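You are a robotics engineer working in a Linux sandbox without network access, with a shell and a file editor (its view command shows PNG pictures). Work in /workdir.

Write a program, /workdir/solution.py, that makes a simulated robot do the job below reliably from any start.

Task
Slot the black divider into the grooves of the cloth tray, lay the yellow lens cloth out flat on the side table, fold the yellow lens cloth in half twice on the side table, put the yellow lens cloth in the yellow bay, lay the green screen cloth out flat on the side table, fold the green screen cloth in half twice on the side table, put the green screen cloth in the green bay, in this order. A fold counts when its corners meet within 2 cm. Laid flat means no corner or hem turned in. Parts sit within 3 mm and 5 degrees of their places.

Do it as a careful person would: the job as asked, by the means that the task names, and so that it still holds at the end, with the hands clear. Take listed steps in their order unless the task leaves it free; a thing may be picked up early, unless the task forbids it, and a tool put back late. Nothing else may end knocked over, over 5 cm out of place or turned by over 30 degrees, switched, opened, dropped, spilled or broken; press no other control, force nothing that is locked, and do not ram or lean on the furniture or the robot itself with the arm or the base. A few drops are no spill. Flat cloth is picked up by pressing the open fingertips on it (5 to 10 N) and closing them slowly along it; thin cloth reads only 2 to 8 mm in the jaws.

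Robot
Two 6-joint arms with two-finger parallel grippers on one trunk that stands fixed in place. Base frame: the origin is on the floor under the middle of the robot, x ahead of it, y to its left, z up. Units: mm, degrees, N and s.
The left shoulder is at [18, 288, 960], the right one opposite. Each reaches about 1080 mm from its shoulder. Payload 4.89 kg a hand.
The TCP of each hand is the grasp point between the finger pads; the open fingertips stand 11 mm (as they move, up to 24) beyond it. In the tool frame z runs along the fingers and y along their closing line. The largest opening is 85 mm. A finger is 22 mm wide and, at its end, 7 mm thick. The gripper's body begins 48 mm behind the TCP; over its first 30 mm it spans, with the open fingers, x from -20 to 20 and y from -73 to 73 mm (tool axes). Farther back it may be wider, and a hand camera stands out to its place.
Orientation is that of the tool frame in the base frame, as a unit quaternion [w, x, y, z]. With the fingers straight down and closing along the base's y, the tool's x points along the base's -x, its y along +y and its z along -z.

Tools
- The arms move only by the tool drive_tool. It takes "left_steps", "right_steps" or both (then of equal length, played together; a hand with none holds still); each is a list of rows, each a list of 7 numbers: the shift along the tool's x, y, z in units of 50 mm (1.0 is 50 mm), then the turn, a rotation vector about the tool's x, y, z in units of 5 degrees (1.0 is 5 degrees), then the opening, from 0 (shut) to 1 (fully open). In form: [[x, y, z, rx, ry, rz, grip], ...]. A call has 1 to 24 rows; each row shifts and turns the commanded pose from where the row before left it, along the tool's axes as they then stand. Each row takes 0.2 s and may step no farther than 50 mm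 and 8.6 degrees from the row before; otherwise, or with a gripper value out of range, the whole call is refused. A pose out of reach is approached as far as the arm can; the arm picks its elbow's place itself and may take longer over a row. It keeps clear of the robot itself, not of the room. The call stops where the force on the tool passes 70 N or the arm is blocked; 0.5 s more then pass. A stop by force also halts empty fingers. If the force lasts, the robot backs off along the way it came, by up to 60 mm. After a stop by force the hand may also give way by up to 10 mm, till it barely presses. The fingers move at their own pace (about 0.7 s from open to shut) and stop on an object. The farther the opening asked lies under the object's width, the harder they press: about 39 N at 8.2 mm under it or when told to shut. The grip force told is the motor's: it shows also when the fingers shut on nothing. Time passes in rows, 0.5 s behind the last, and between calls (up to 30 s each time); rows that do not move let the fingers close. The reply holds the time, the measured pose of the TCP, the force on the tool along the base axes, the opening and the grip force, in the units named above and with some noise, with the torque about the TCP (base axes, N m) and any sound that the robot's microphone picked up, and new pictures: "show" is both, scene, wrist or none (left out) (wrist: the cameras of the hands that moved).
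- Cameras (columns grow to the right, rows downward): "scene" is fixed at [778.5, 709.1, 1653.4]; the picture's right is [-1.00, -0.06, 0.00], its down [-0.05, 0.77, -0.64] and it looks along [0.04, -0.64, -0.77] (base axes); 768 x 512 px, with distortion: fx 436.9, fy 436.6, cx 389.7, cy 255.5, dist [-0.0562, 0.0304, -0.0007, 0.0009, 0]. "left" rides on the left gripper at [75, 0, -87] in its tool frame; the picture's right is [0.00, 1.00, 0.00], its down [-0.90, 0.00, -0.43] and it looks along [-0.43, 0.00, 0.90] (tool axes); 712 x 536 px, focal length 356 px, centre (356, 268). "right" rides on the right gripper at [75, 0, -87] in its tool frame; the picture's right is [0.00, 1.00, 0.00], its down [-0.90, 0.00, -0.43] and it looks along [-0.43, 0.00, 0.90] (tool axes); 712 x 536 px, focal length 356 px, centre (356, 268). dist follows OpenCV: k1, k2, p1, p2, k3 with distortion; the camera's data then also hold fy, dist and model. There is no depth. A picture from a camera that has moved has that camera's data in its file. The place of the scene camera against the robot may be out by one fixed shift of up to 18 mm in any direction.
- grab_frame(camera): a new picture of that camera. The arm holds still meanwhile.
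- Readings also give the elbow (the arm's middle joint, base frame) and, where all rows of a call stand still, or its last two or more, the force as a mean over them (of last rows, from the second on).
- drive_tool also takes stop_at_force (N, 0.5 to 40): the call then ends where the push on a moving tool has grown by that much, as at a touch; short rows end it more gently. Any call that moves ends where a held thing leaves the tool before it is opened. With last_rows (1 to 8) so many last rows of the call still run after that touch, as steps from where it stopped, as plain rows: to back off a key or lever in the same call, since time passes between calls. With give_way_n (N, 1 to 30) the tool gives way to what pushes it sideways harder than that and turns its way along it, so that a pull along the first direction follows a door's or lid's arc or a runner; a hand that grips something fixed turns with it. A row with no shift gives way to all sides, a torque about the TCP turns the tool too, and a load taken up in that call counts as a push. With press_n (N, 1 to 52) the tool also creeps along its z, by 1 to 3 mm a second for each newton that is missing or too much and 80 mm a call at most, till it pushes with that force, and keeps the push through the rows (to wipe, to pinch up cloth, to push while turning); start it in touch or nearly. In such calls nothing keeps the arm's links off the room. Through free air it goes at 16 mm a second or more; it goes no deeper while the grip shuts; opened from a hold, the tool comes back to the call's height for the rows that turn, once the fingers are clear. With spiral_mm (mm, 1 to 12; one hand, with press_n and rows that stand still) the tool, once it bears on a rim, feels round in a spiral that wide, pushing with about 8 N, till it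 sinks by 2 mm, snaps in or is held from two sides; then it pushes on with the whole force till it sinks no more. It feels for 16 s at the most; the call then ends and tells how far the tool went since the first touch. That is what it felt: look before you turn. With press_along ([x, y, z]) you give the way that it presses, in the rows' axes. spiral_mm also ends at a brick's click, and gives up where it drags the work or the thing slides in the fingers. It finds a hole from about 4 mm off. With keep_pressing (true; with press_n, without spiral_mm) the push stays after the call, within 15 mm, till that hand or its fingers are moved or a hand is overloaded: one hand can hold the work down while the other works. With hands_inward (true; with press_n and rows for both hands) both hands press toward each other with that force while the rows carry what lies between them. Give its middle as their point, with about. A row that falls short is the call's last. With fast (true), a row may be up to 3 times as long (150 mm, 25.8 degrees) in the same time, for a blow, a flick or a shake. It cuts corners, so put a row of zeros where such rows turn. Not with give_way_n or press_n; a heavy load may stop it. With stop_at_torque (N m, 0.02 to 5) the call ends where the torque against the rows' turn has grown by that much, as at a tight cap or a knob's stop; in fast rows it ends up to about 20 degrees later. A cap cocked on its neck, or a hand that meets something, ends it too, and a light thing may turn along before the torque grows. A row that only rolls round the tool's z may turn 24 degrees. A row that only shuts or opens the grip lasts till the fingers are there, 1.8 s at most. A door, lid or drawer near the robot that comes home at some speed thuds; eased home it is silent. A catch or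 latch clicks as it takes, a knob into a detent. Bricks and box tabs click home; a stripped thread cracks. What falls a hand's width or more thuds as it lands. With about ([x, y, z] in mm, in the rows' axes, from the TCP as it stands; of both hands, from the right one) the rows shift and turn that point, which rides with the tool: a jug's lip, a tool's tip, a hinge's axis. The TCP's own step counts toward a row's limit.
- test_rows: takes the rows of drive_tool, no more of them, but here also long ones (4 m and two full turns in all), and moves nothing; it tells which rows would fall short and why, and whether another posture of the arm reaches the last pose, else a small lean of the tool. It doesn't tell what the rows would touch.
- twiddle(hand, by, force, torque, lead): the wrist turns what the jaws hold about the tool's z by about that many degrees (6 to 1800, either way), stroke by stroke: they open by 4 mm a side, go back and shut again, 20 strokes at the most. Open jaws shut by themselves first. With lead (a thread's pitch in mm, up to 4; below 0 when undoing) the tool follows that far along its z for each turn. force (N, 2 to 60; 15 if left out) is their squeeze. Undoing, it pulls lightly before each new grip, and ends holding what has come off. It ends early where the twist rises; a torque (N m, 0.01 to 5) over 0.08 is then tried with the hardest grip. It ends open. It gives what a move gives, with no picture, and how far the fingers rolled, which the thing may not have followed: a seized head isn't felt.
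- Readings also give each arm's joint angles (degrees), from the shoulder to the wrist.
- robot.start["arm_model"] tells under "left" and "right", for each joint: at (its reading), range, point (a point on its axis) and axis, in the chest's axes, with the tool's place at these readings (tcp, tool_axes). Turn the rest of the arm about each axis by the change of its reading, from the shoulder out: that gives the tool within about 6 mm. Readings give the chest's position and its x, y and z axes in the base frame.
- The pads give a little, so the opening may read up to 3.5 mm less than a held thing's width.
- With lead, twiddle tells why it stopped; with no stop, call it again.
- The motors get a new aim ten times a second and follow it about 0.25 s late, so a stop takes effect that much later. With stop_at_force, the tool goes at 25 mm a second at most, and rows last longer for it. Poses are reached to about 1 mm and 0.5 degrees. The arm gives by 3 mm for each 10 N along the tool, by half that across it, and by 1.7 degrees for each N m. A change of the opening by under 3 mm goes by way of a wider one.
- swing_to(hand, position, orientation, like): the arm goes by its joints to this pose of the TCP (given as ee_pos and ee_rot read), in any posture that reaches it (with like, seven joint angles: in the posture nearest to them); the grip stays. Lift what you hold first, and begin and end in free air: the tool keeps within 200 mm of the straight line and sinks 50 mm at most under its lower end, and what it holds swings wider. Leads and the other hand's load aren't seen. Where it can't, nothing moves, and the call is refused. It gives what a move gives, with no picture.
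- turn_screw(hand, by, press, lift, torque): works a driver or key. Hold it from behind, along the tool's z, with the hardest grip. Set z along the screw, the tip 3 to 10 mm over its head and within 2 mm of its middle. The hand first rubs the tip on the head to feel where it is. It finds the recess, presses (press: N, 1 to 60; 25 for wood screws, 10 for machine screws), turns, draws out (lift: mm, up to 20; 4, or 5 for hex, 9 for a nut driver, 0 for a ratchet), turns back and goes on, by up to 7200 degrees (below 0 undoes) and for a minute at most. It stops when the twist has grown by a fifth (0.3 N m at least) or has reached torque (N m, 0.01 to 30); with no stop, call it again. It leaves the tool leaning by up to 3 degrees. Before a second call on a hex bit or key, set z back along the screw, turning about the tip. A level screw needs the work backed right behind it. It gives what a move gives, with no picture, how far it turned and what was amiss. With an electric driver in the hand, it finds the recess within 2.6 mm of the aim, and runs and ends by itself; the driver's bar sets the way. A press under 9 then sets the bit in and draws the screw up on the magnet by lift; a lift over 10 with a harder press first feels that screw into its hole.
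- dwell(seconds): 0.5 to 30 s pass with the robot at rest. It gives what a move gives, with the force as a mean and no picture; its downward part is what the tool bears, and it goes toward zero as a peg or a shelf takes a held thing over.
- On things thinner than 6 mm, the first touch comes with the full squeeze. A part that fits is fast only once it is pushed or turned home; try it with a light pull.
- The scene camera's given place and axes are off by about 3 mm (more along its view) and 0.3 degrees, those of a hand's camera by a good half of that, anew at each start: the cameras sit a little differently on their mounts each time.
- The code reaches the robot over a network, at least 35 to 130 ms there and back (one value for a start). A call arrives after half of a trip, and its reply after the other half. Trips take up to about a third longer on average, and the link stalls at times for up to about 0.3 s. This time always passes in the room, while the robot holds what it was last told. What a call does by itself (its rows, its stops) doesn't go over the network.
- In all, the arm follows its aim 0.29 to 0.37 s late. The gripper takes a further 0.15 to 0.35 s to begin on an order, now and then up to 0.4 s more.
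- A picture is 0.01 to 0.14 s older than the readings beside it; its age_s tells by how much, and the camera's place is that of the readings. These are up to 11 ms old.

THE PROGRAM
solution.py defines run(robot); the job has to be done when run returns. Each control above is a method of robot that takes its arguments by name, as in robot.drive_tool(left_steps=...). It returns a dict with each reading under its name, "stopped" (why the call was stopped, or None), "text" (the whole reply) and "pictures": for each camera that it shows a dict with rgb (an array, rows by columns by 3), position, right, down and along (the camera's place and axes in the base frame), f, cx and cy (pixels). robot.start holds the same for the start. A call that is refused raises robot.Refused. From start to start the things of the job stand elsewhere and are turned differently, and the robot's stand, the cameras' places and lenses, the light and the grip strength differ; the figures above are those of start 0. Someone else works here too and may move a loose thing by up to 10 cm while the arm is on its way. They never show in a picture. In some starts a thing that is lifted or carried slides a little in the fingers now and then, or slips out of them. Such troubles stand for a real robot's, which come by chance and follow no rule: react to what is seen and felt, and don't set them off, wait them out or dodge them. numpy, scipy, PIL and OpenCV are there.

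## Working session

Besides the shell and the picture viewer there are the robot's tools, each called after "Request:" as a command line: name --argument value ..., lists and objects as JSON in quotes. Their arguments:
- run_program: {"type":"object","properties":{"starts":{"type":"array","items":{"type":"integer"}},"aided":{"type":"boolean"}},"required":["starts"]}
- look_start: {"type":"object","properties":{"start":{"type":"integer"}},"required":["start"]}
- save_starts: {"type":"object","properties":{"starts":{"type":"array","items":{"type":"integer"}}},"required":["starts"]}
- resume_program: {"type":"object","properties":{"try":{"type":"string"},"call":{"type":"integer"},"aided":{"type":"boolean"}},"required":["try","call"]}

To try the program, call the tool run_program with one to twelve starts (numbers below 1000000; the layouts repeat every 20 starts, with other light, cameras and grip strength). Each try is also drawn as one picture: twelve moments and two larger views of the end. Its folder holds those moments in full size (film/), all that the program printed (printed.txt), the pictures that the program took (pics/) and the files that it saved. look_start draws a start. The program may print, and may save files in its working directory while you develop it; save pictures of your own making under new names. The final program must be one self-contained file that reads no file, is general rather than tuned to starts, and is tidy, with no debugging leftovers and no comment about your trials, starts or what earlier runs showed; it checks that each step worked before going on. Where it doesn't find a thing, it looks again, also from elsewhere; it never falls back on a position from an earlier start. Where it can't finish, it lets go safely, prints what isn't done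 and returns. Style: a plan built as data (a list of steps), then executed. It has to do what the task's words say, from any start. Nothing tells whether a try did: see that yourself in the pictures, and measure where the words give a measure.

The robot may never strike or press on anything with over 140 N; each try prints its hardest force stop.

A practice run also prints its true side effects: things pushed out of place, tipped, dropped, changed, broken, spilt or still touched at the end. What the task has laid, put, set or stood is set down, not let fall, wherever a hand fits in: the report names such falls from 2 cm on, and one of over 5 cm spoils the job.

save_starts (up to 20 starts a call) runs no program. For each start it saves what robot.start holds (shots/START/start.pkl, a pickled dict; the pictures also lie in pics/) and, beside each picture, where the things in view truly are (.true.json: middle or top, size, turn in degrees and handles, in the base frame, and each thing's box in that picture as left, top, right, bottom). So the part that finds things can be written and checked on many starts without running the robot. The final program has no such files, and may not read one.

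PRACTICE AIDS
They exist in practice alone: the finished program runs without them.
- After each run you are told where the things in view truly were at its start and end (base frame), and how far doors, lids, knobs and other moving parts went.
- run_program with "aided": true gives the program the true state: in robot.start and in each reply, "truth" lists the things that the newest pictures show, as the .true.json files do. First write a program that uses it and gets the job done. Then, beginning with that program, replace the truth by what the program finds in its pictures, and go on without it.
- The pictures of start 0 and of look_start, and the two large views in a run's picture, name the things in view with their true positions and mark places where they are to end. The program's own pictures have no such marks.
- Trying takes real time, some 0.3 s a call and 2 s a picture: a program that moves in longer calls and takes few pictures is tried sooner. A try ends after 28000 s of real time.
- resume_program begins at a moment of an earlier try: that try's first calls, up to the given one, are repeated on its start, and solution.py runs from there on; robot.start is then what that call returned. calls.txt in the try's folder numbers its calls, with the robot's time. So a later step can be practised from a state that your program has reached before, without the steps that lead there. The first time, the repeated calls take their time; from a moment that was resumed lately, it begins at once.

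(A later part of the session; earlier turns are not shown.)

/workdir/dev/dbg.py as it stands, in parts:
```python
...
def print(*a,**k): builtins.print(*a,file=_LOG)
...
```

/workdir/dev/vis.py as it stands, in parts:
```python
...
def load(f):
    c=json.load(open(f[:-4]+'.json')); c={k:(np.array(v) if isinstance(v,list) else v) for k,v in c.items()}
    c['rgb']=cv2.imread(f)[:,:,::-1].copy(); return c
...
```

View /workdir/dev/g.png

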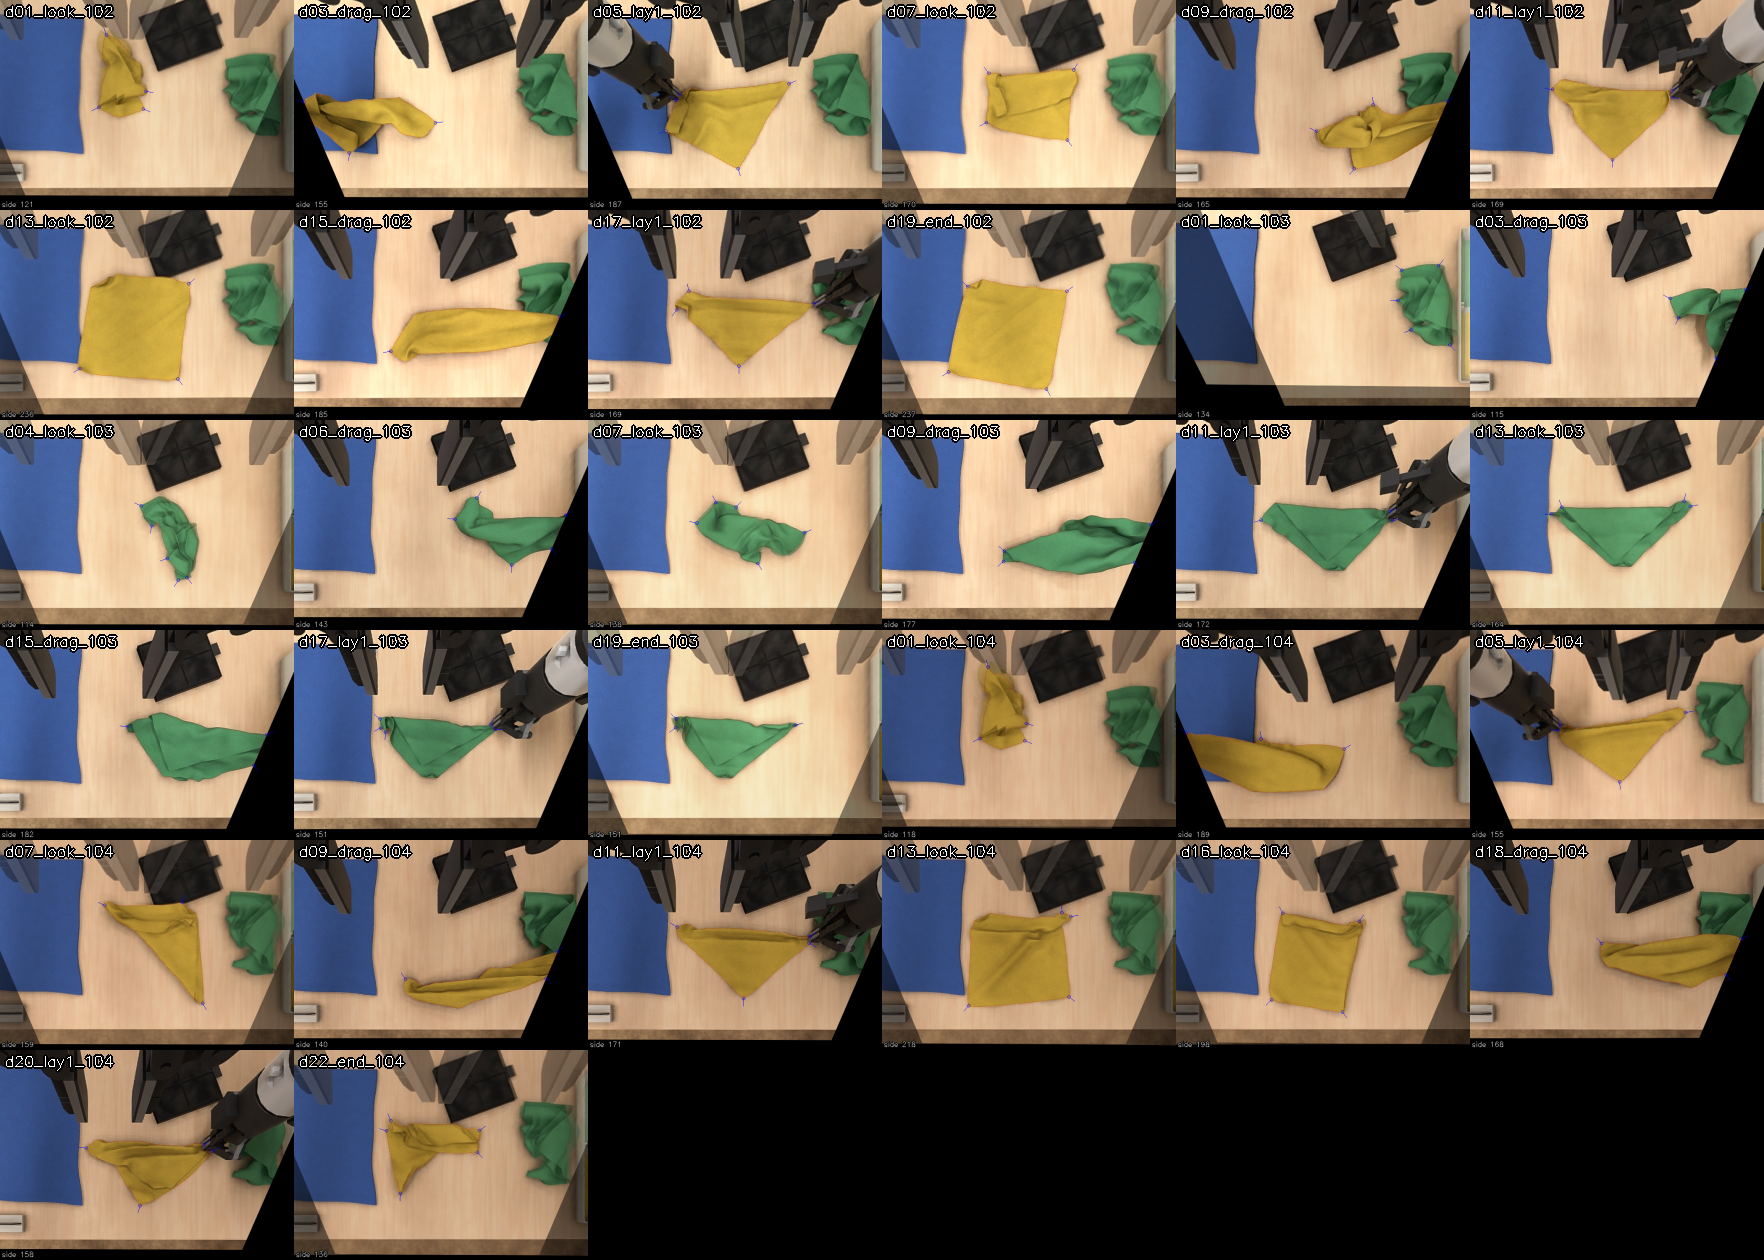

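View /workdir/dev/g2.png

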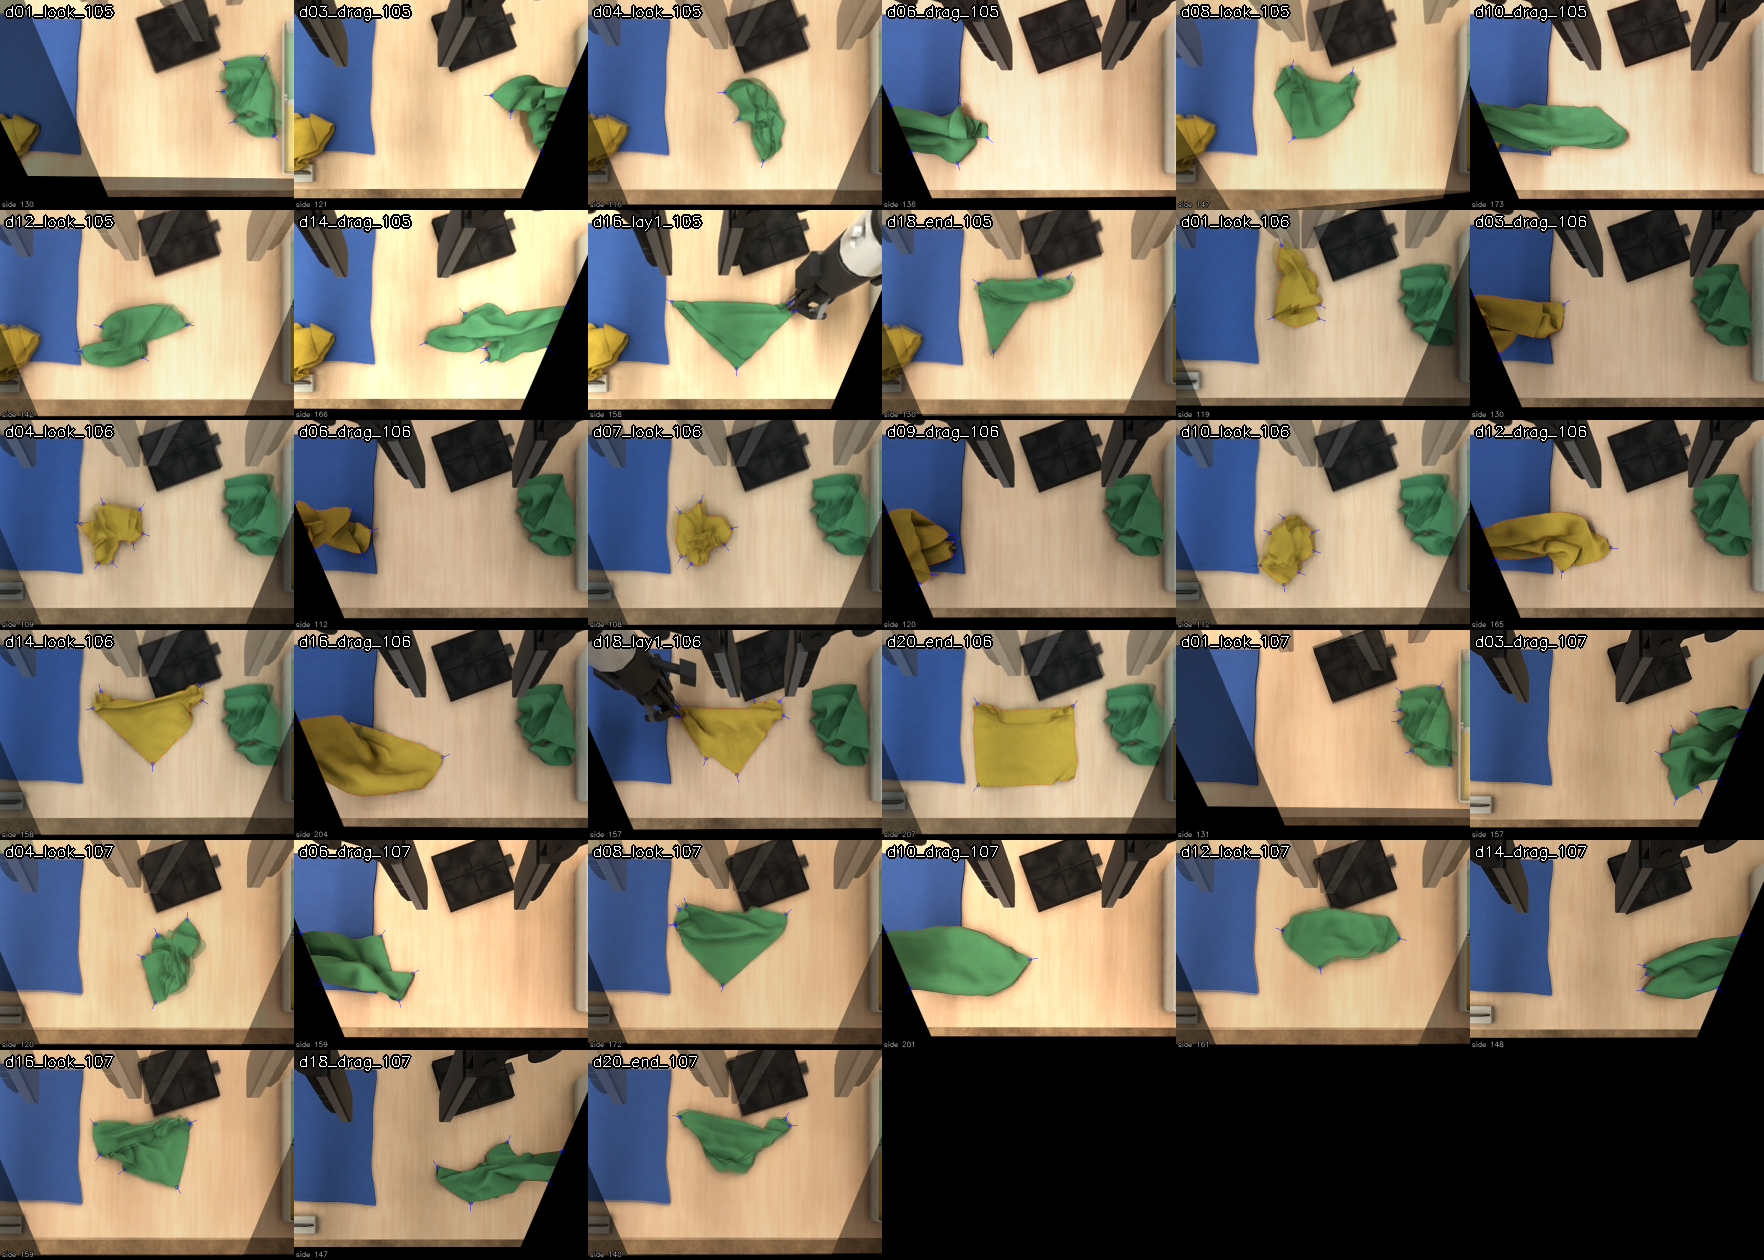

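```bash
cd /workdir; grep -n -B2 -A1 'view look' runs/007_start101/log.txt | cut -c1-260; cat runs/007_start101/calls.txt | sed -n '1,5p;40,75p' | cut -c1-100; ls runs/007_start101/pics | tr '\n' ' '; python - <<'E'
import json
for o in json.load(open('shots/0/pics/000_scene.true.json')) if __import__('os').path.exists('shots/0/pics/000_scene.true.json') else []:
    print(o)
E
ls shots/0 shots/0/pics
```

```text
11-#11 drive 2.4s clk 32.3 L[8] [702, 302, 1026] e3 F[1.1, 0.2, 0.3] g84.5
12-#12 drive 5.1s clk 35.2 L[11] [757, -72, 1102] e2 F[-0.4, 0.1, -0.2] g60.3 R[11] [760, -324, 1105] e1 F[-0.5, -0.1, 0.0] g60.5
13:  view look side 131 [([840, -231], 73, 89), ([770, -263], 83, 97), ([909, -237], 104, 105), ([737, -352], 116, 95), ([923, -325], 121, 114)]
14-   T green screen cloth [827.0, -300.0, 757.0] [[916.0, -234.0, 741.0], [771.0, -255.0, 755.0], [734.0, -349.0, 745.0], [922.0, -322.0, 754.0]] 796.0
--
37-#30 drive 7.2s clk 86.7 L[8] [890, 58, 838] e1 F[0.2, -0.5, -0.3] g30.5 R[8] [893, -134, 840] e2 F[0.9, 0.9, -0.3] g30.2
38-#31 drive 6.5s clk 90.1 L[13] [743, 88, 1106] e4 F[0.1, -0.1, 0.1] g60.2 R[13] [739, -164, 1104] e1 F[-0.1, 0.5, 0.6] g60.5
39:  view look side 192 [([981, -32], 67, 43), ([712, -48], 109, 94), ([882, 99], 124, 112), ([951, 10], 106, 130)]
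40-   T green screen cloth [861.0, -50.0, 744.0] [[886.0, 104.0, 741.0], [709.0, -48.0, 741.0], [815.0, -168.0, 753.0], [985.0, -34.0, 741.0]] 771.0
--
78-#60 drive 4.5s clk 176.4 L[8] [891, 68, 838] e2 F[-0.7, -0.3, 0.8] g29.5 R[8] [892, -145, 838] e2 F[-0.3, -0.5, 0.3] g30.4
79-#61 drive 5.5s clk 179.7 L[13] [740, 87, 1104] e0 F[0.6, 0.5, 0.3] g59.8 R[13] [738, -162, 1105] e2 F[-0.6, 1.5, 0.4] g60.4
80:  view look side 226 [([885, 56], 72, 68), ([675, 61], 100, 112), ([661, -170], 113, 101)]
81-   T green screen cloth [780.0, -50.0, 743.0] [[893.0, 57.0, 750.0], [675.0, 63.0, 750.0], [658.0, -172.0, 741.0], [873.0, -163.0, 741.0]] 758.0
--
94-#71 drive 5.0s clk 212.8 L[7] [873, 69, 839] e1 F[0.0, -0.9, -0.5] g30.7 R[7] [872, -145, 838] e3 F[-0.5, -0.6, 0.3] g29.9
95-#72 drive 5.2s clk 216.1 L[13] [738, 86, 1103] e2 F[0.1, -0.4, 0.7] g60.6 R[13] [738, -163, 1106] e2 F[0.5, -1.1, -0.3] g60.1
96:  view look side 236 [([895, -154], 100, 99), ([677, 102], 109, 105), ([663, -130], 112, 110), ([902, 73], 117, 107)]
97-   T green screen cloth [785.0, -27.0, 742.0] [[678.0, 104.0, 741.0], [661.0, -131.0, 741.0], [900.0, -155.0, 746.0], [906.0, 76.0, 746.0]] 751.0
--
110-#82 drive 4.7s clk 246.5 L[8] [888, 85, 840] e1 F[-0.5, 0.4, -0.2] g30.5 R[8] [886, -161, 838] e1 F[0.3, 0.0, -0.1] g30.5
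111-#83 drive 6.3s clk 249.9 L[13] [740, 86, 1103] e2 F[-0.4, -0.2, 0.8] g60.6 R[13] [740, -167, 1104] e4 F[0.5, 0.3, -0.4] g60.4
112:  view look side 235 [([887, 72], 107, 96), ([663, -167], 109, 102), ([665, 67], 125, 108), ([880, -162], 125, 109)]
113-   T green screen cloth [781.0, -47.0, 742.0] [[892.0, 76.0, 741.0], [665.0, 68.0, 741.0], [662.0, -170.0, 741.0], [883.0, -161.0, 749.0]] 756.0
1 4.1 s drive_tool
2 5.6 s drive_tool
3 11.2 s drive_tool
4 12.6 s drive_tool
5 14.1 s drive_tool
40 116.5 s drive_tool
41 117.8 s drive_tool
42 125.4 s drive_tool
43 127.0 s drive_tool
44 130.5 s drive_tool
45 135.2 s drive_tool
46 140.8 s drive_tool
47 142.3 s drive_tool
48 143.6 s drive_tool
49 145.8 s drive_tool
50 149.1 s drive_tool
51 153.0 s drive_tool
52 154.4 s drive_tool
53 158.1 s drive_tool
54 159.7 s drive_tool
55 162.8 s drive_tool
56 164.8 s drive_tool
57 170.4 s drive_tool
58 172.3 s drive_tool
59 173.9 s drive_tool
60 176.4 s drive_tool
61 179.7 s drive_tool
62 184.6 s drive_tool
63 186.0 s drive_tool
64 193.7 s drive_tool
65 196.0 s drive_tool
66 198.7 s drive_tool
67 200.7 s drive_tool
68 206.2 s drive_tool
69 208.2 s drive_tool
70 210.6 s drive_tool
71 212.8 s drive_tool
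72 216.1 s drive_tool
73 220.2 s drive_tool
74 221.5 s drive_tool
75 228.8 s drive_tool
000_left.json 000_left.png 000_right.json 000_right.png 000_scene.json 000_scene.png 016_left.json 016_left.png 016_right.json 016_right.png 022_right.json 022_right.png 028_left.json 028_left.png 032_left.json 032_left.png 044_left.json 044_left.png 044_right.json 044_right.png 049_left.json 049_left.png 055_right.json 055_right.png 059_right.json 059_right.png 070_right.json 070_right.png 074_right.json 074_right.png 084_left.json 084_left.png 084_right.json 084_right.png 088_left.json 088_left.png 088_right.json 088_right.png 098_left.json 098_left.png 098_right.json 098_right.png 102_left.json 102_left.png 102_right.json 102_right.png 112_left.json 112_left.png 112_right.json 112_right.png 116_left.json 116_left.png 121_right.json 121_right.png 125_right.json 125_right.png 134_right.json 134_right.png 138_right.json 138_right.png 147_left.json 147_left.png 147_right.json 147_right.png time_s
things
shots/0:
pics
start.pkl

shots/0/pics:
000_left.json
000_left.png
000_left.true.json
000_right.json
000_right.png
000_right.true.json
000_scene.json
000_scene.png
000_scene.true.json
```

```bash
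cd /workdir; python - <<'E'
import json
d=json.load(open('shots/0/pics/000_scene.true.json'))
for o in d['things']: print(o)
E
python - <<'E'
import cv2,numpy as np
a=[cv2.imread('/workdir/runs/007_start101/pics/%s.png'%n)[130:470,60:660] for n in('098_left','098_right','112_left','112_right')]
cv2.imwrite('/workdir/dev/g.png',cv2.resize(np.vstack([np.hstack(a[:2]),np.hstack(a[2:])]),None,fx=1.4,fy=1.4,interpolation=cv2.INTER_CUBIC))
E
```

```text
{'name': 'black divider', 'centre': [698.0, -177.0, 767.0], 'size': [160.0, 3.0, 46.0], 'yaw': -90.0, 'tilt': 0, 'foot_top_z': [744.0, 790.0], 'box': [438, 194, 441, 244]}
{'name': 'yellow lens cloth', 'centre': [875.0, 17.0, 759.0], 'corners': [[803.0, 70.0, 746.0], [797.0, -41.0, 741.0], [900.0, -33.0, 749.0], [968.0, 49.0, 764.0]], 'top_z': 796.0, 'box': [333, 255, 409, 294]}
{'name': 'side table', 'top': [860.0, -35.0, 740.0], 'size': [440.0, 1000.0], 'yaw': 0.0, 'box': [228, 138, 489, 503]}
{'name': 'yellow bay', 'top': [734.0, -455.0, 744.0], 'size': [162.0, 163.0], 'yaw': -90.0}
{'name': 'green screen cloth', 'centre': [827.0, -300.0, 757.0], 'corners': [[916.0, -234.0, 741.0], [771.0, -255.0, 755.0], [734.0, -349.0, 745.0], [922.0, -322.0, 754.0]], 'top_z': 796.0, 'box': [364, 174, 427, 211]}
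{'name': 'green bay', 'top': [905.0, -455.0, 744.0], 'size': [162.0, 163.0], 'yaw': -90.0}
{'name': 'divider stand', 'centre': [698.0, -176.0, 747.0], 'size': [168.0, 40.0, 14.0], 'yaw': -90.0, 'tilt': 0, 'foot_top_z': [740.0, 754.0], 'box': [431, 202, 447, 248]}
{'name': 'cloth tray', 'centre': [820.0, -455.0, 760.0], 'size': [168.0, 340.0, 40.0], 'yaw': -90.0, 'tilt': 0, 'foot_top_z': [740.0, 780.0], 'box': [345, 136, 454, 182]}
```

View /workdir/dev/g.png

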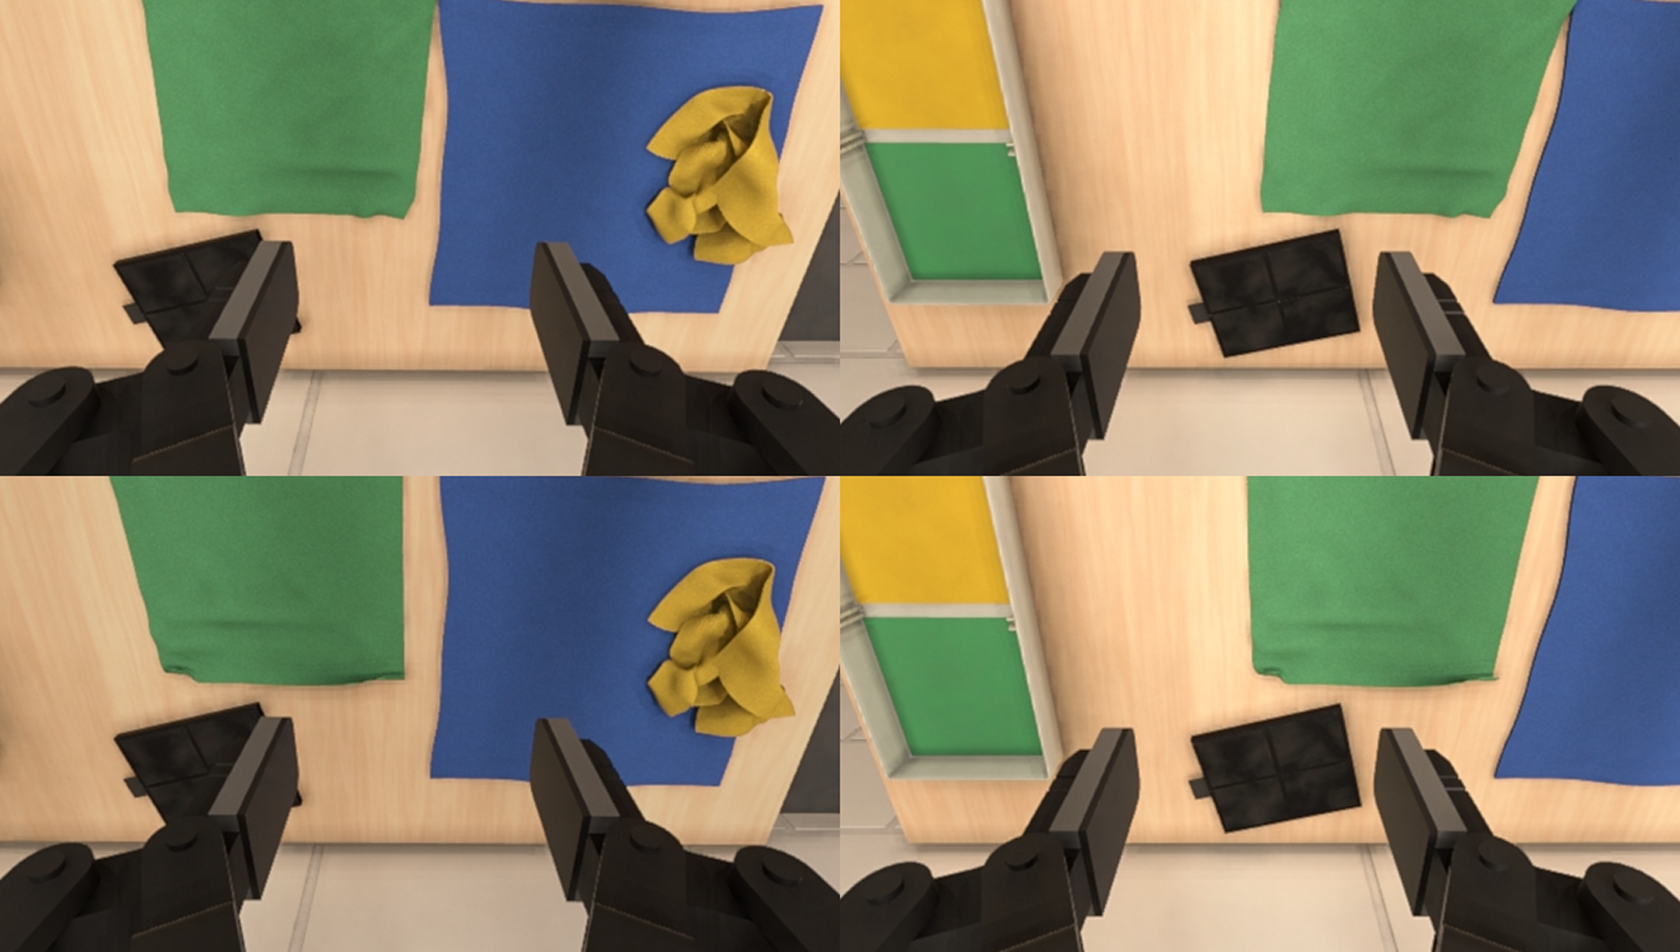

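```bash
cd /workdir; for s in 102 103 104 105 106 107; do echo == $s; grep -v '^#' runs/007_start$s/log.txt | grep -v '   T' | sed -e 's/\[(\[.*//' | tr '\n' ';' | sed -e "s/  view //g" -e "s/PINCH //g" | cut -c1-1500; echo; done; grep -h 'left the tool' -B2 runs/007_start10*/log.txt | cut -c1-230
```

```text
== 102
look side 121 ;heap [('l', 7.4, 1.7)];drag side 155 ;tip [('r', 1.7, 1.7)];  taut at 280;lay1 side 187 ;apex [('r', 2.0, 2.0)];  taut at 209;look side 170 ;heap [('r', 2.0, 2.0)];drag side 165 ;tip [('l', 3.4, 2.6)];  taut at 273;lay1 side 169 ;apex [('l', 2.6, 2.6)];  taut at 191;look side 236 ;heap [('r', 1.6, 1.6)];drag side 185 ;tip [('l', 8.5, 7.7)];  taut at 333;lay1 side 169 ;apex [('l', 2.3, 2.3)];  taut at 232;LOST slip [('left', 2.3), ('right', 0.0)];end side 237 ;real 1200.226244688034;

== 103
look side 134 ;heap [('r', 3.1, 3.1)];drag side 115 ;LOST reach;look side 114 ;heap [('r', 3.7, 3.7)];drag side 143 ;LOST reach;look side 138 ;heap [('r', 2.0, 2.0)];drag side 177 ;tip [('l', 7.5, 2.4)];  taut at 303;lay1 side 172 ;apex [('l', 7.9, 1.9)];  taut at 310;look side 164 ;heap [('r', 2.3, 2.3)];drag side 182 ;tip [('l', 2.7, 2.7)];  taut at 275;lay1 side 151 ;apex [('l', 0.2, 0.2)];LOST missed;end side 151 ;real 1024.8384380340576;

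== 104
look side 118 ;heap [('l', 6.8, 1.9)];drag side 189 ;tip [('r', 8.5, 6.6)];  taut at 350;lay1 side 155 ;apex [('r', 5.8, 3.4)];  taut at 190;look side 159 ;heap [('r', 7.3, 1.9)];drag side 140 ;tip [('l', 7.5, 2.5)];  taut at 325;lay1 side 171 ;apex [('l', 2.5, 2.5)];  taut at 208;look side 218 ;RELAY ('bis', 55, -8) (0, 0) side before 218;bis55_-8 [('l', 7.8, 2.6), ('r', 6.4, 3.0)];  taut at 161;look side 198 ;heap [('r', 2.3, 2.3)];drag side 168 ;tip [('l', 7.3, 1.8)];  taut at 279;lay1 side 158 ;apex [('l', 2.6, 2.6)];  taut at 200;end side 136 ;real 1204.6554372310638;

== 105
look side 130 ;heap [('r', 3.7, 3.0)];drag side 121 ;LOST reach;look side 116 ;heap [('l', 6.7, 3.0)];drag side 136 ;tip [('r', 4.4, 2.0)];  taut at 151;look side 147 ;heap [('l', 1.8, 1.8)];drag side 173 ;tip [('r', 2.8, 1.6)];LOST slip [('left', 1.8), ('right', 0.2)];look side 142 ;heap [('r', 6.3, 3.3)];drag side 166 ;tip [('l', 2.4, 2.4)];  taut at 276;lay1 side 158 ;apex [('l', 2.7, 2.7)];  taut at 181;end side 130 ;real 1137.4235260486603;

== 106
look side 119 ;heap [('l', 4.0, 3.6)];drag side 130 ;LOST reach;look side 109 ;heap [('l', 6.4, 5.9)];drag side 112 ;LOST reach;look side 108 ;heap [('l', 6.9, 5.3)];drag side 120 ;LOST reach;look side 112 ;heap [('l', 3.0, 3.0)];drag side 165 ;tip [('r', 2.7, 2.7)];  taut at 205;look side 158 ;heap [('l', 2.4, 2.4)];drag side 204 ;tip [('r', 2.6, 2.6)];  taut at 250;lay1 side 157 ;apex [('r', 1.9, 1.9)];  taut at 181;end side 207 ;real 1166.7707872390747;

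== 107
look side 131 ;heap [('r', 3.5, 3.5)];drag side 157 ;LOST reach;look side 120 ;heap [('l', 4.0, 4.0)];drag side 159 ;tip [('r', 2.2, 2.2)];  taut at 232;look side 172 ;heap [('l', 2.3, 2.3)];drag side 201 ;tip [('r', 3.3, 3.3)];  taut at 221;look side 161 ;heap [('r', 3.1, 3.1)];drag side 148 ;tip [('l', 8.2, 1.8)];  taut at 148;look side 159 ;heap [('r', 2.5, 2.5)];drag side 147 ;tip [('l', 3.9, 3.9)];  taut at 222;end side 140 ;real 1144.1674754619598;

#1 drive 4.3s clk 3.9 L[16] [699, -176, 767] e1 F[0.1, -0.3, 0.0] g68.5
#2 drive 1.9s clk 5.4 L[1] [699, -176, 767] e1 F[-0.3, 0.3, 1.1] g40.1
#3 drive 8.0s clk 10.7 L[24] [651, 330, 801] e33 F[-0.1, 0.0, 0.2] g30.6 STOP row 24 (left hand): the held thing left the tool;
--
#26 drive 3.7s clk 71.8 L[3] [762, 79, 765] e3 F[-1.3, 0.1, 7.5] g36.2 R[3] [817, -143, 764] e4 F[-0.7, 0.7, 7.6] g37.3
#27 drive 31.8s clk 78.9 L[4] [762, 79, 766] e2 F[-0.3, -1.0, 7.2] g2.0 R[4] [817, -143, 766] e2 F[-0.4, 1.0, 7.9] g5.3
#28 drive 5.5s clk 80.2 L[4] [762, 80, 774] e28 F[0.6, 0.0, -1.0] g2.0 R[4] [817, -144, 775] e27 F[0.4, -0.2, -0.9] g0.2 STOP row 4 (right hand): the held thing left the tool;
--
#73 drive 4.1s clk 196.1 R[3] [869, -144, 764] e4 F[-1.6, -0.5, 9.1] g36.9
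#74 drive 14.3s clk 198.6 R[4] [870, -144, 765] e3 F[0.6, 0.3, 6.5] g1.0
#75 drive 6.2s clk 199.8 R[4] [869, -144, 774] e26 F[0.1, -0.1, 1.5] g0.0 STOP row 4 (right hand): the held thing left the tool;
--
#90 drive 7.8s clk 238.2 L[4] [720, 50, 796] e4 F[-1.0, 0.9, -0.7] g1.6
PINCH tip [('l', 1.6, 1.6)]
#91 drive 12.2s clk 240.9 L[13] [699, 56, 981] e63 F[0.2, 0.0, -1.3] g0.0 R[13] [707, -160, 1000] e53 F[0.7, -0.6, -2.7] g1.6 STOP row 11 (left hand): the held thing left the tool;
--
  taut at 232
#94 drive 23.0s clk 272.2 L[24] [808, 77, 792] e59 F[0.1, -0.6, -0.6] g2.3 R[24] [808, -152, 792] e59 F[0.1, 0.7, -0.7] g1.0
#95 drive 10.5s clk 274.0 L[4] [860, 77, 770] e2 F[-1.0, 0.4, 0.7] g2.3 R[4] [862, -151, 769] e1 F[-1.1, -0.3, -0.4] g0.0 STOP row 4 (right hand): the held thing left the tool;
--
#9 drive 4.6s clk 25.4 L[3] [802, -24, 763] e5 F[-1.6, -0.2, 2.7] g44.6
#10 drive 27.7s clk 32.9 L[4] [804, -23, 766] e3 F[1.0, 0.9, 5.2] g6.8
#11 drive 4.9s clk 34.3 L[4] [803, -24, 778] e22 F[0.1, -1.0, 0.7] g1.9 STOP row 4 (left hand): the held thing left the tool; 
--
#2 drive 1.3s clk 5.4 L[1] [672, -264, 767] e1 F[-0.3, 0.4, -0.3] g40.0
#3 drive 6.6s clk 11.0 L[24] [651, 330, 823] e55 F[-0.5, 0.2, -1.3] g40.0
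#4 drive 2.6s clk 12.5 L[3] [653, 329, 778] e10 F[0.6, 0.2, 2.3] g30.4 STOP row 3 (left hand): the held thing left the tool; 
```

```bash
cd /workdir; python - <<'E'
import cv2,numpy as np,glob,os
fs=sorted(glob.glob('runs/007_start10[0-4]/d*pinch*.png'))
ims=[]
for f in fs:
    im=cv2.imread(f)[190:410,236:476].copy()
    t=os.path.basename(f)[:-4].replace('pinch','')
    cv2.putText(im,t,(2,14),0,0.45,(0,0,0),3);cv2.putText(im,t,(2,14),0,0.45,(255,255,255),1); ims.append(im)
print(len(ims))
while len(ims)%8: ims.append(ims[0]*0)
cv2.imwrite('dev/g.png',np.vstack([np.hstack(ims[i:i+8]) for i in range(0,len(ims),8)]))
E
```

```text
54
```

View /workdir/dev/g.png

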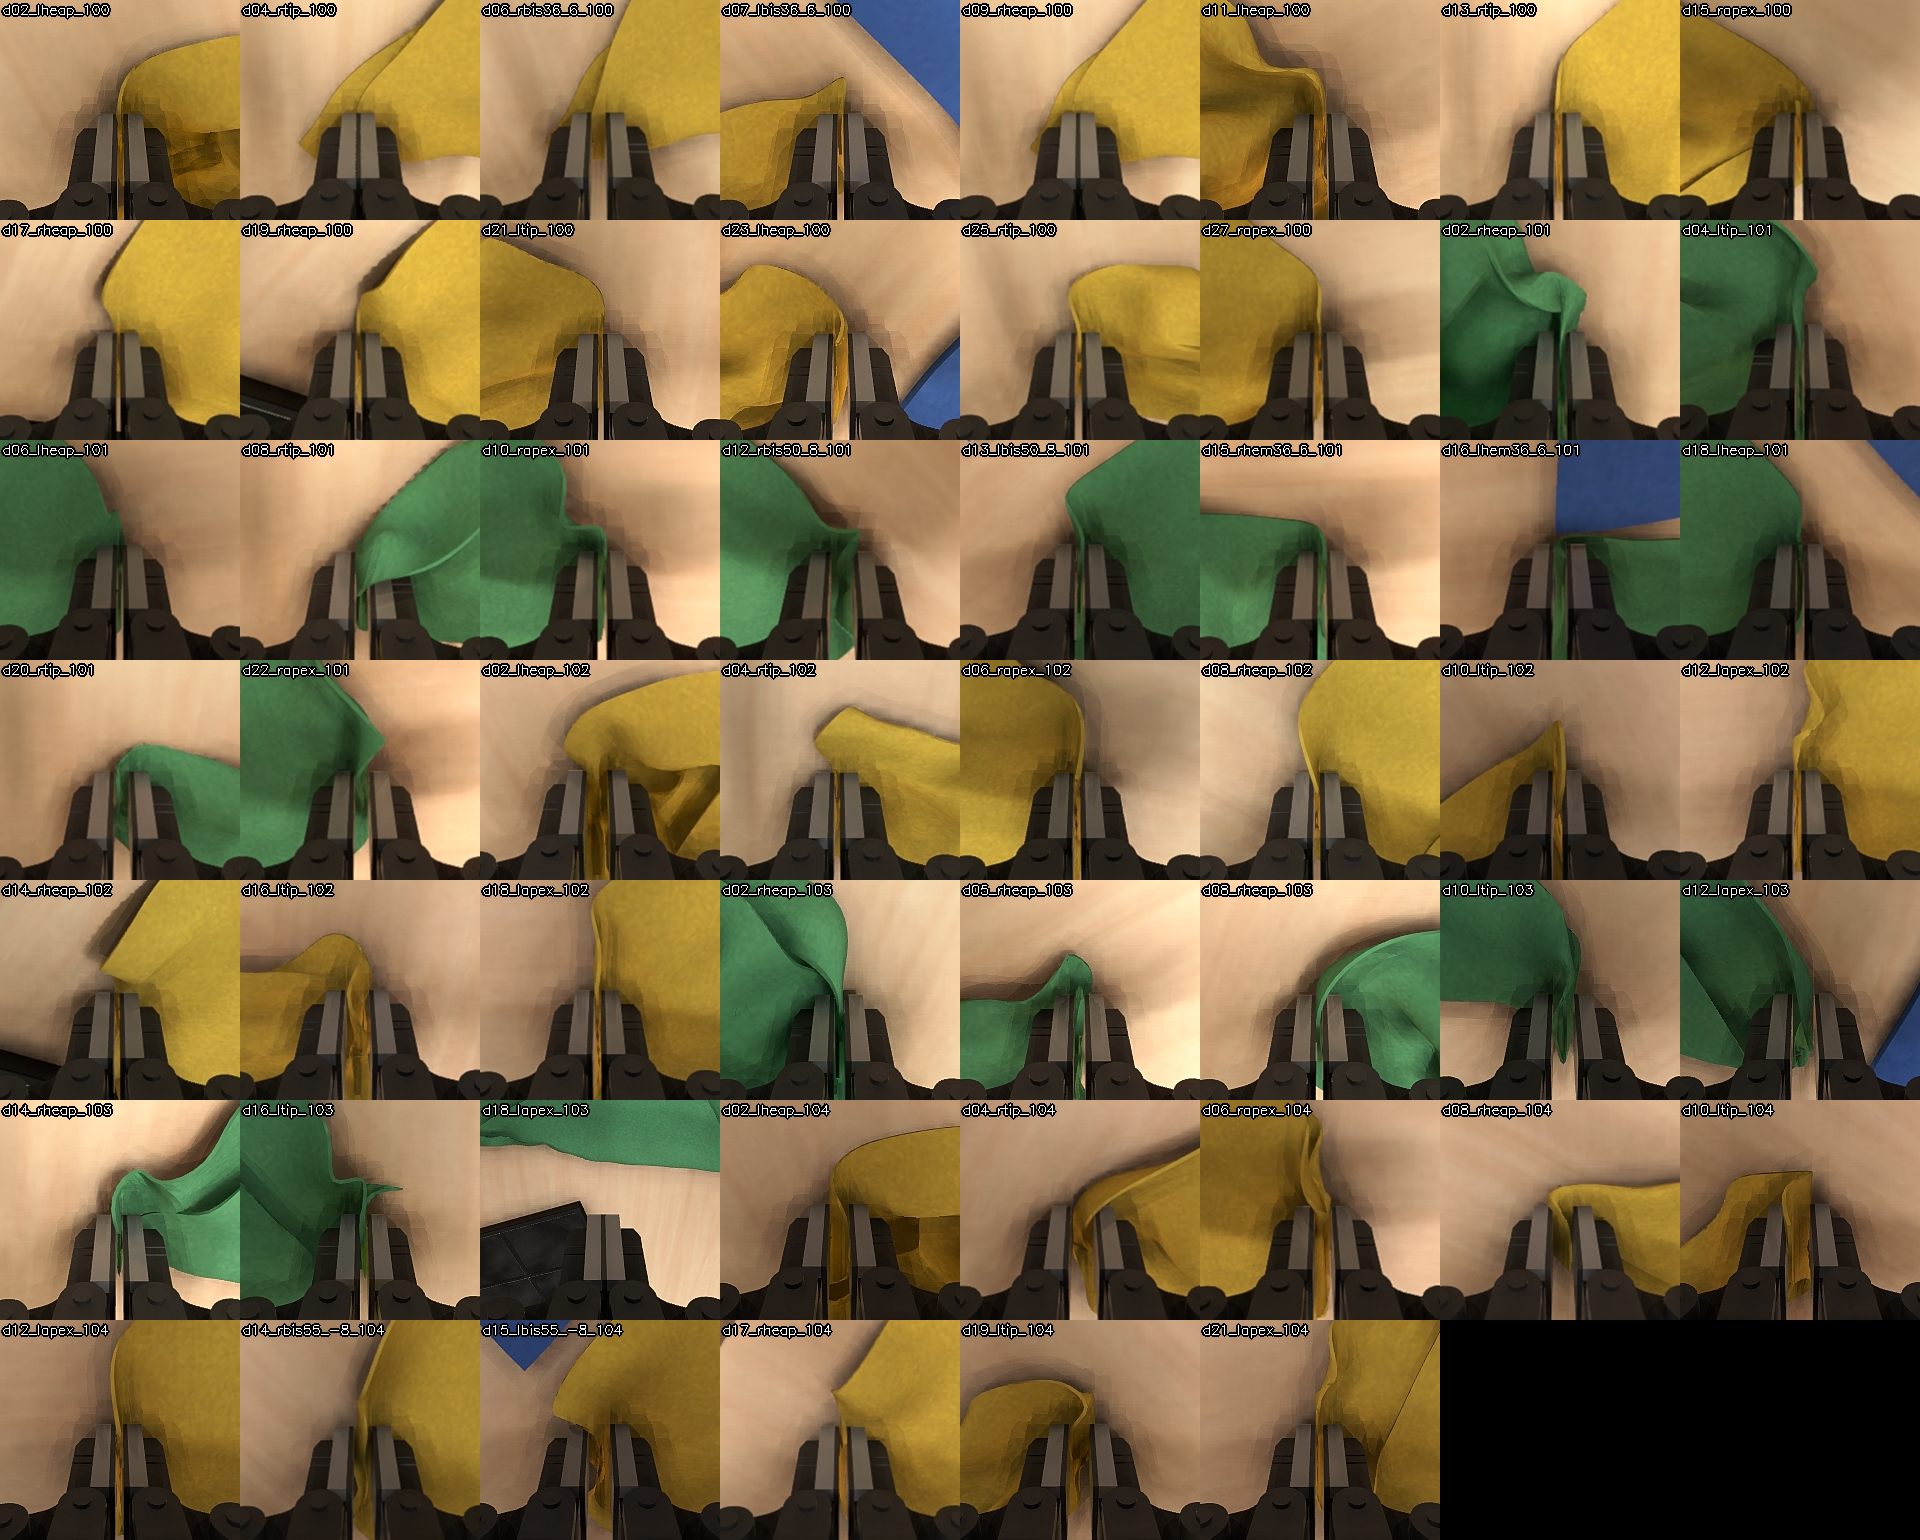

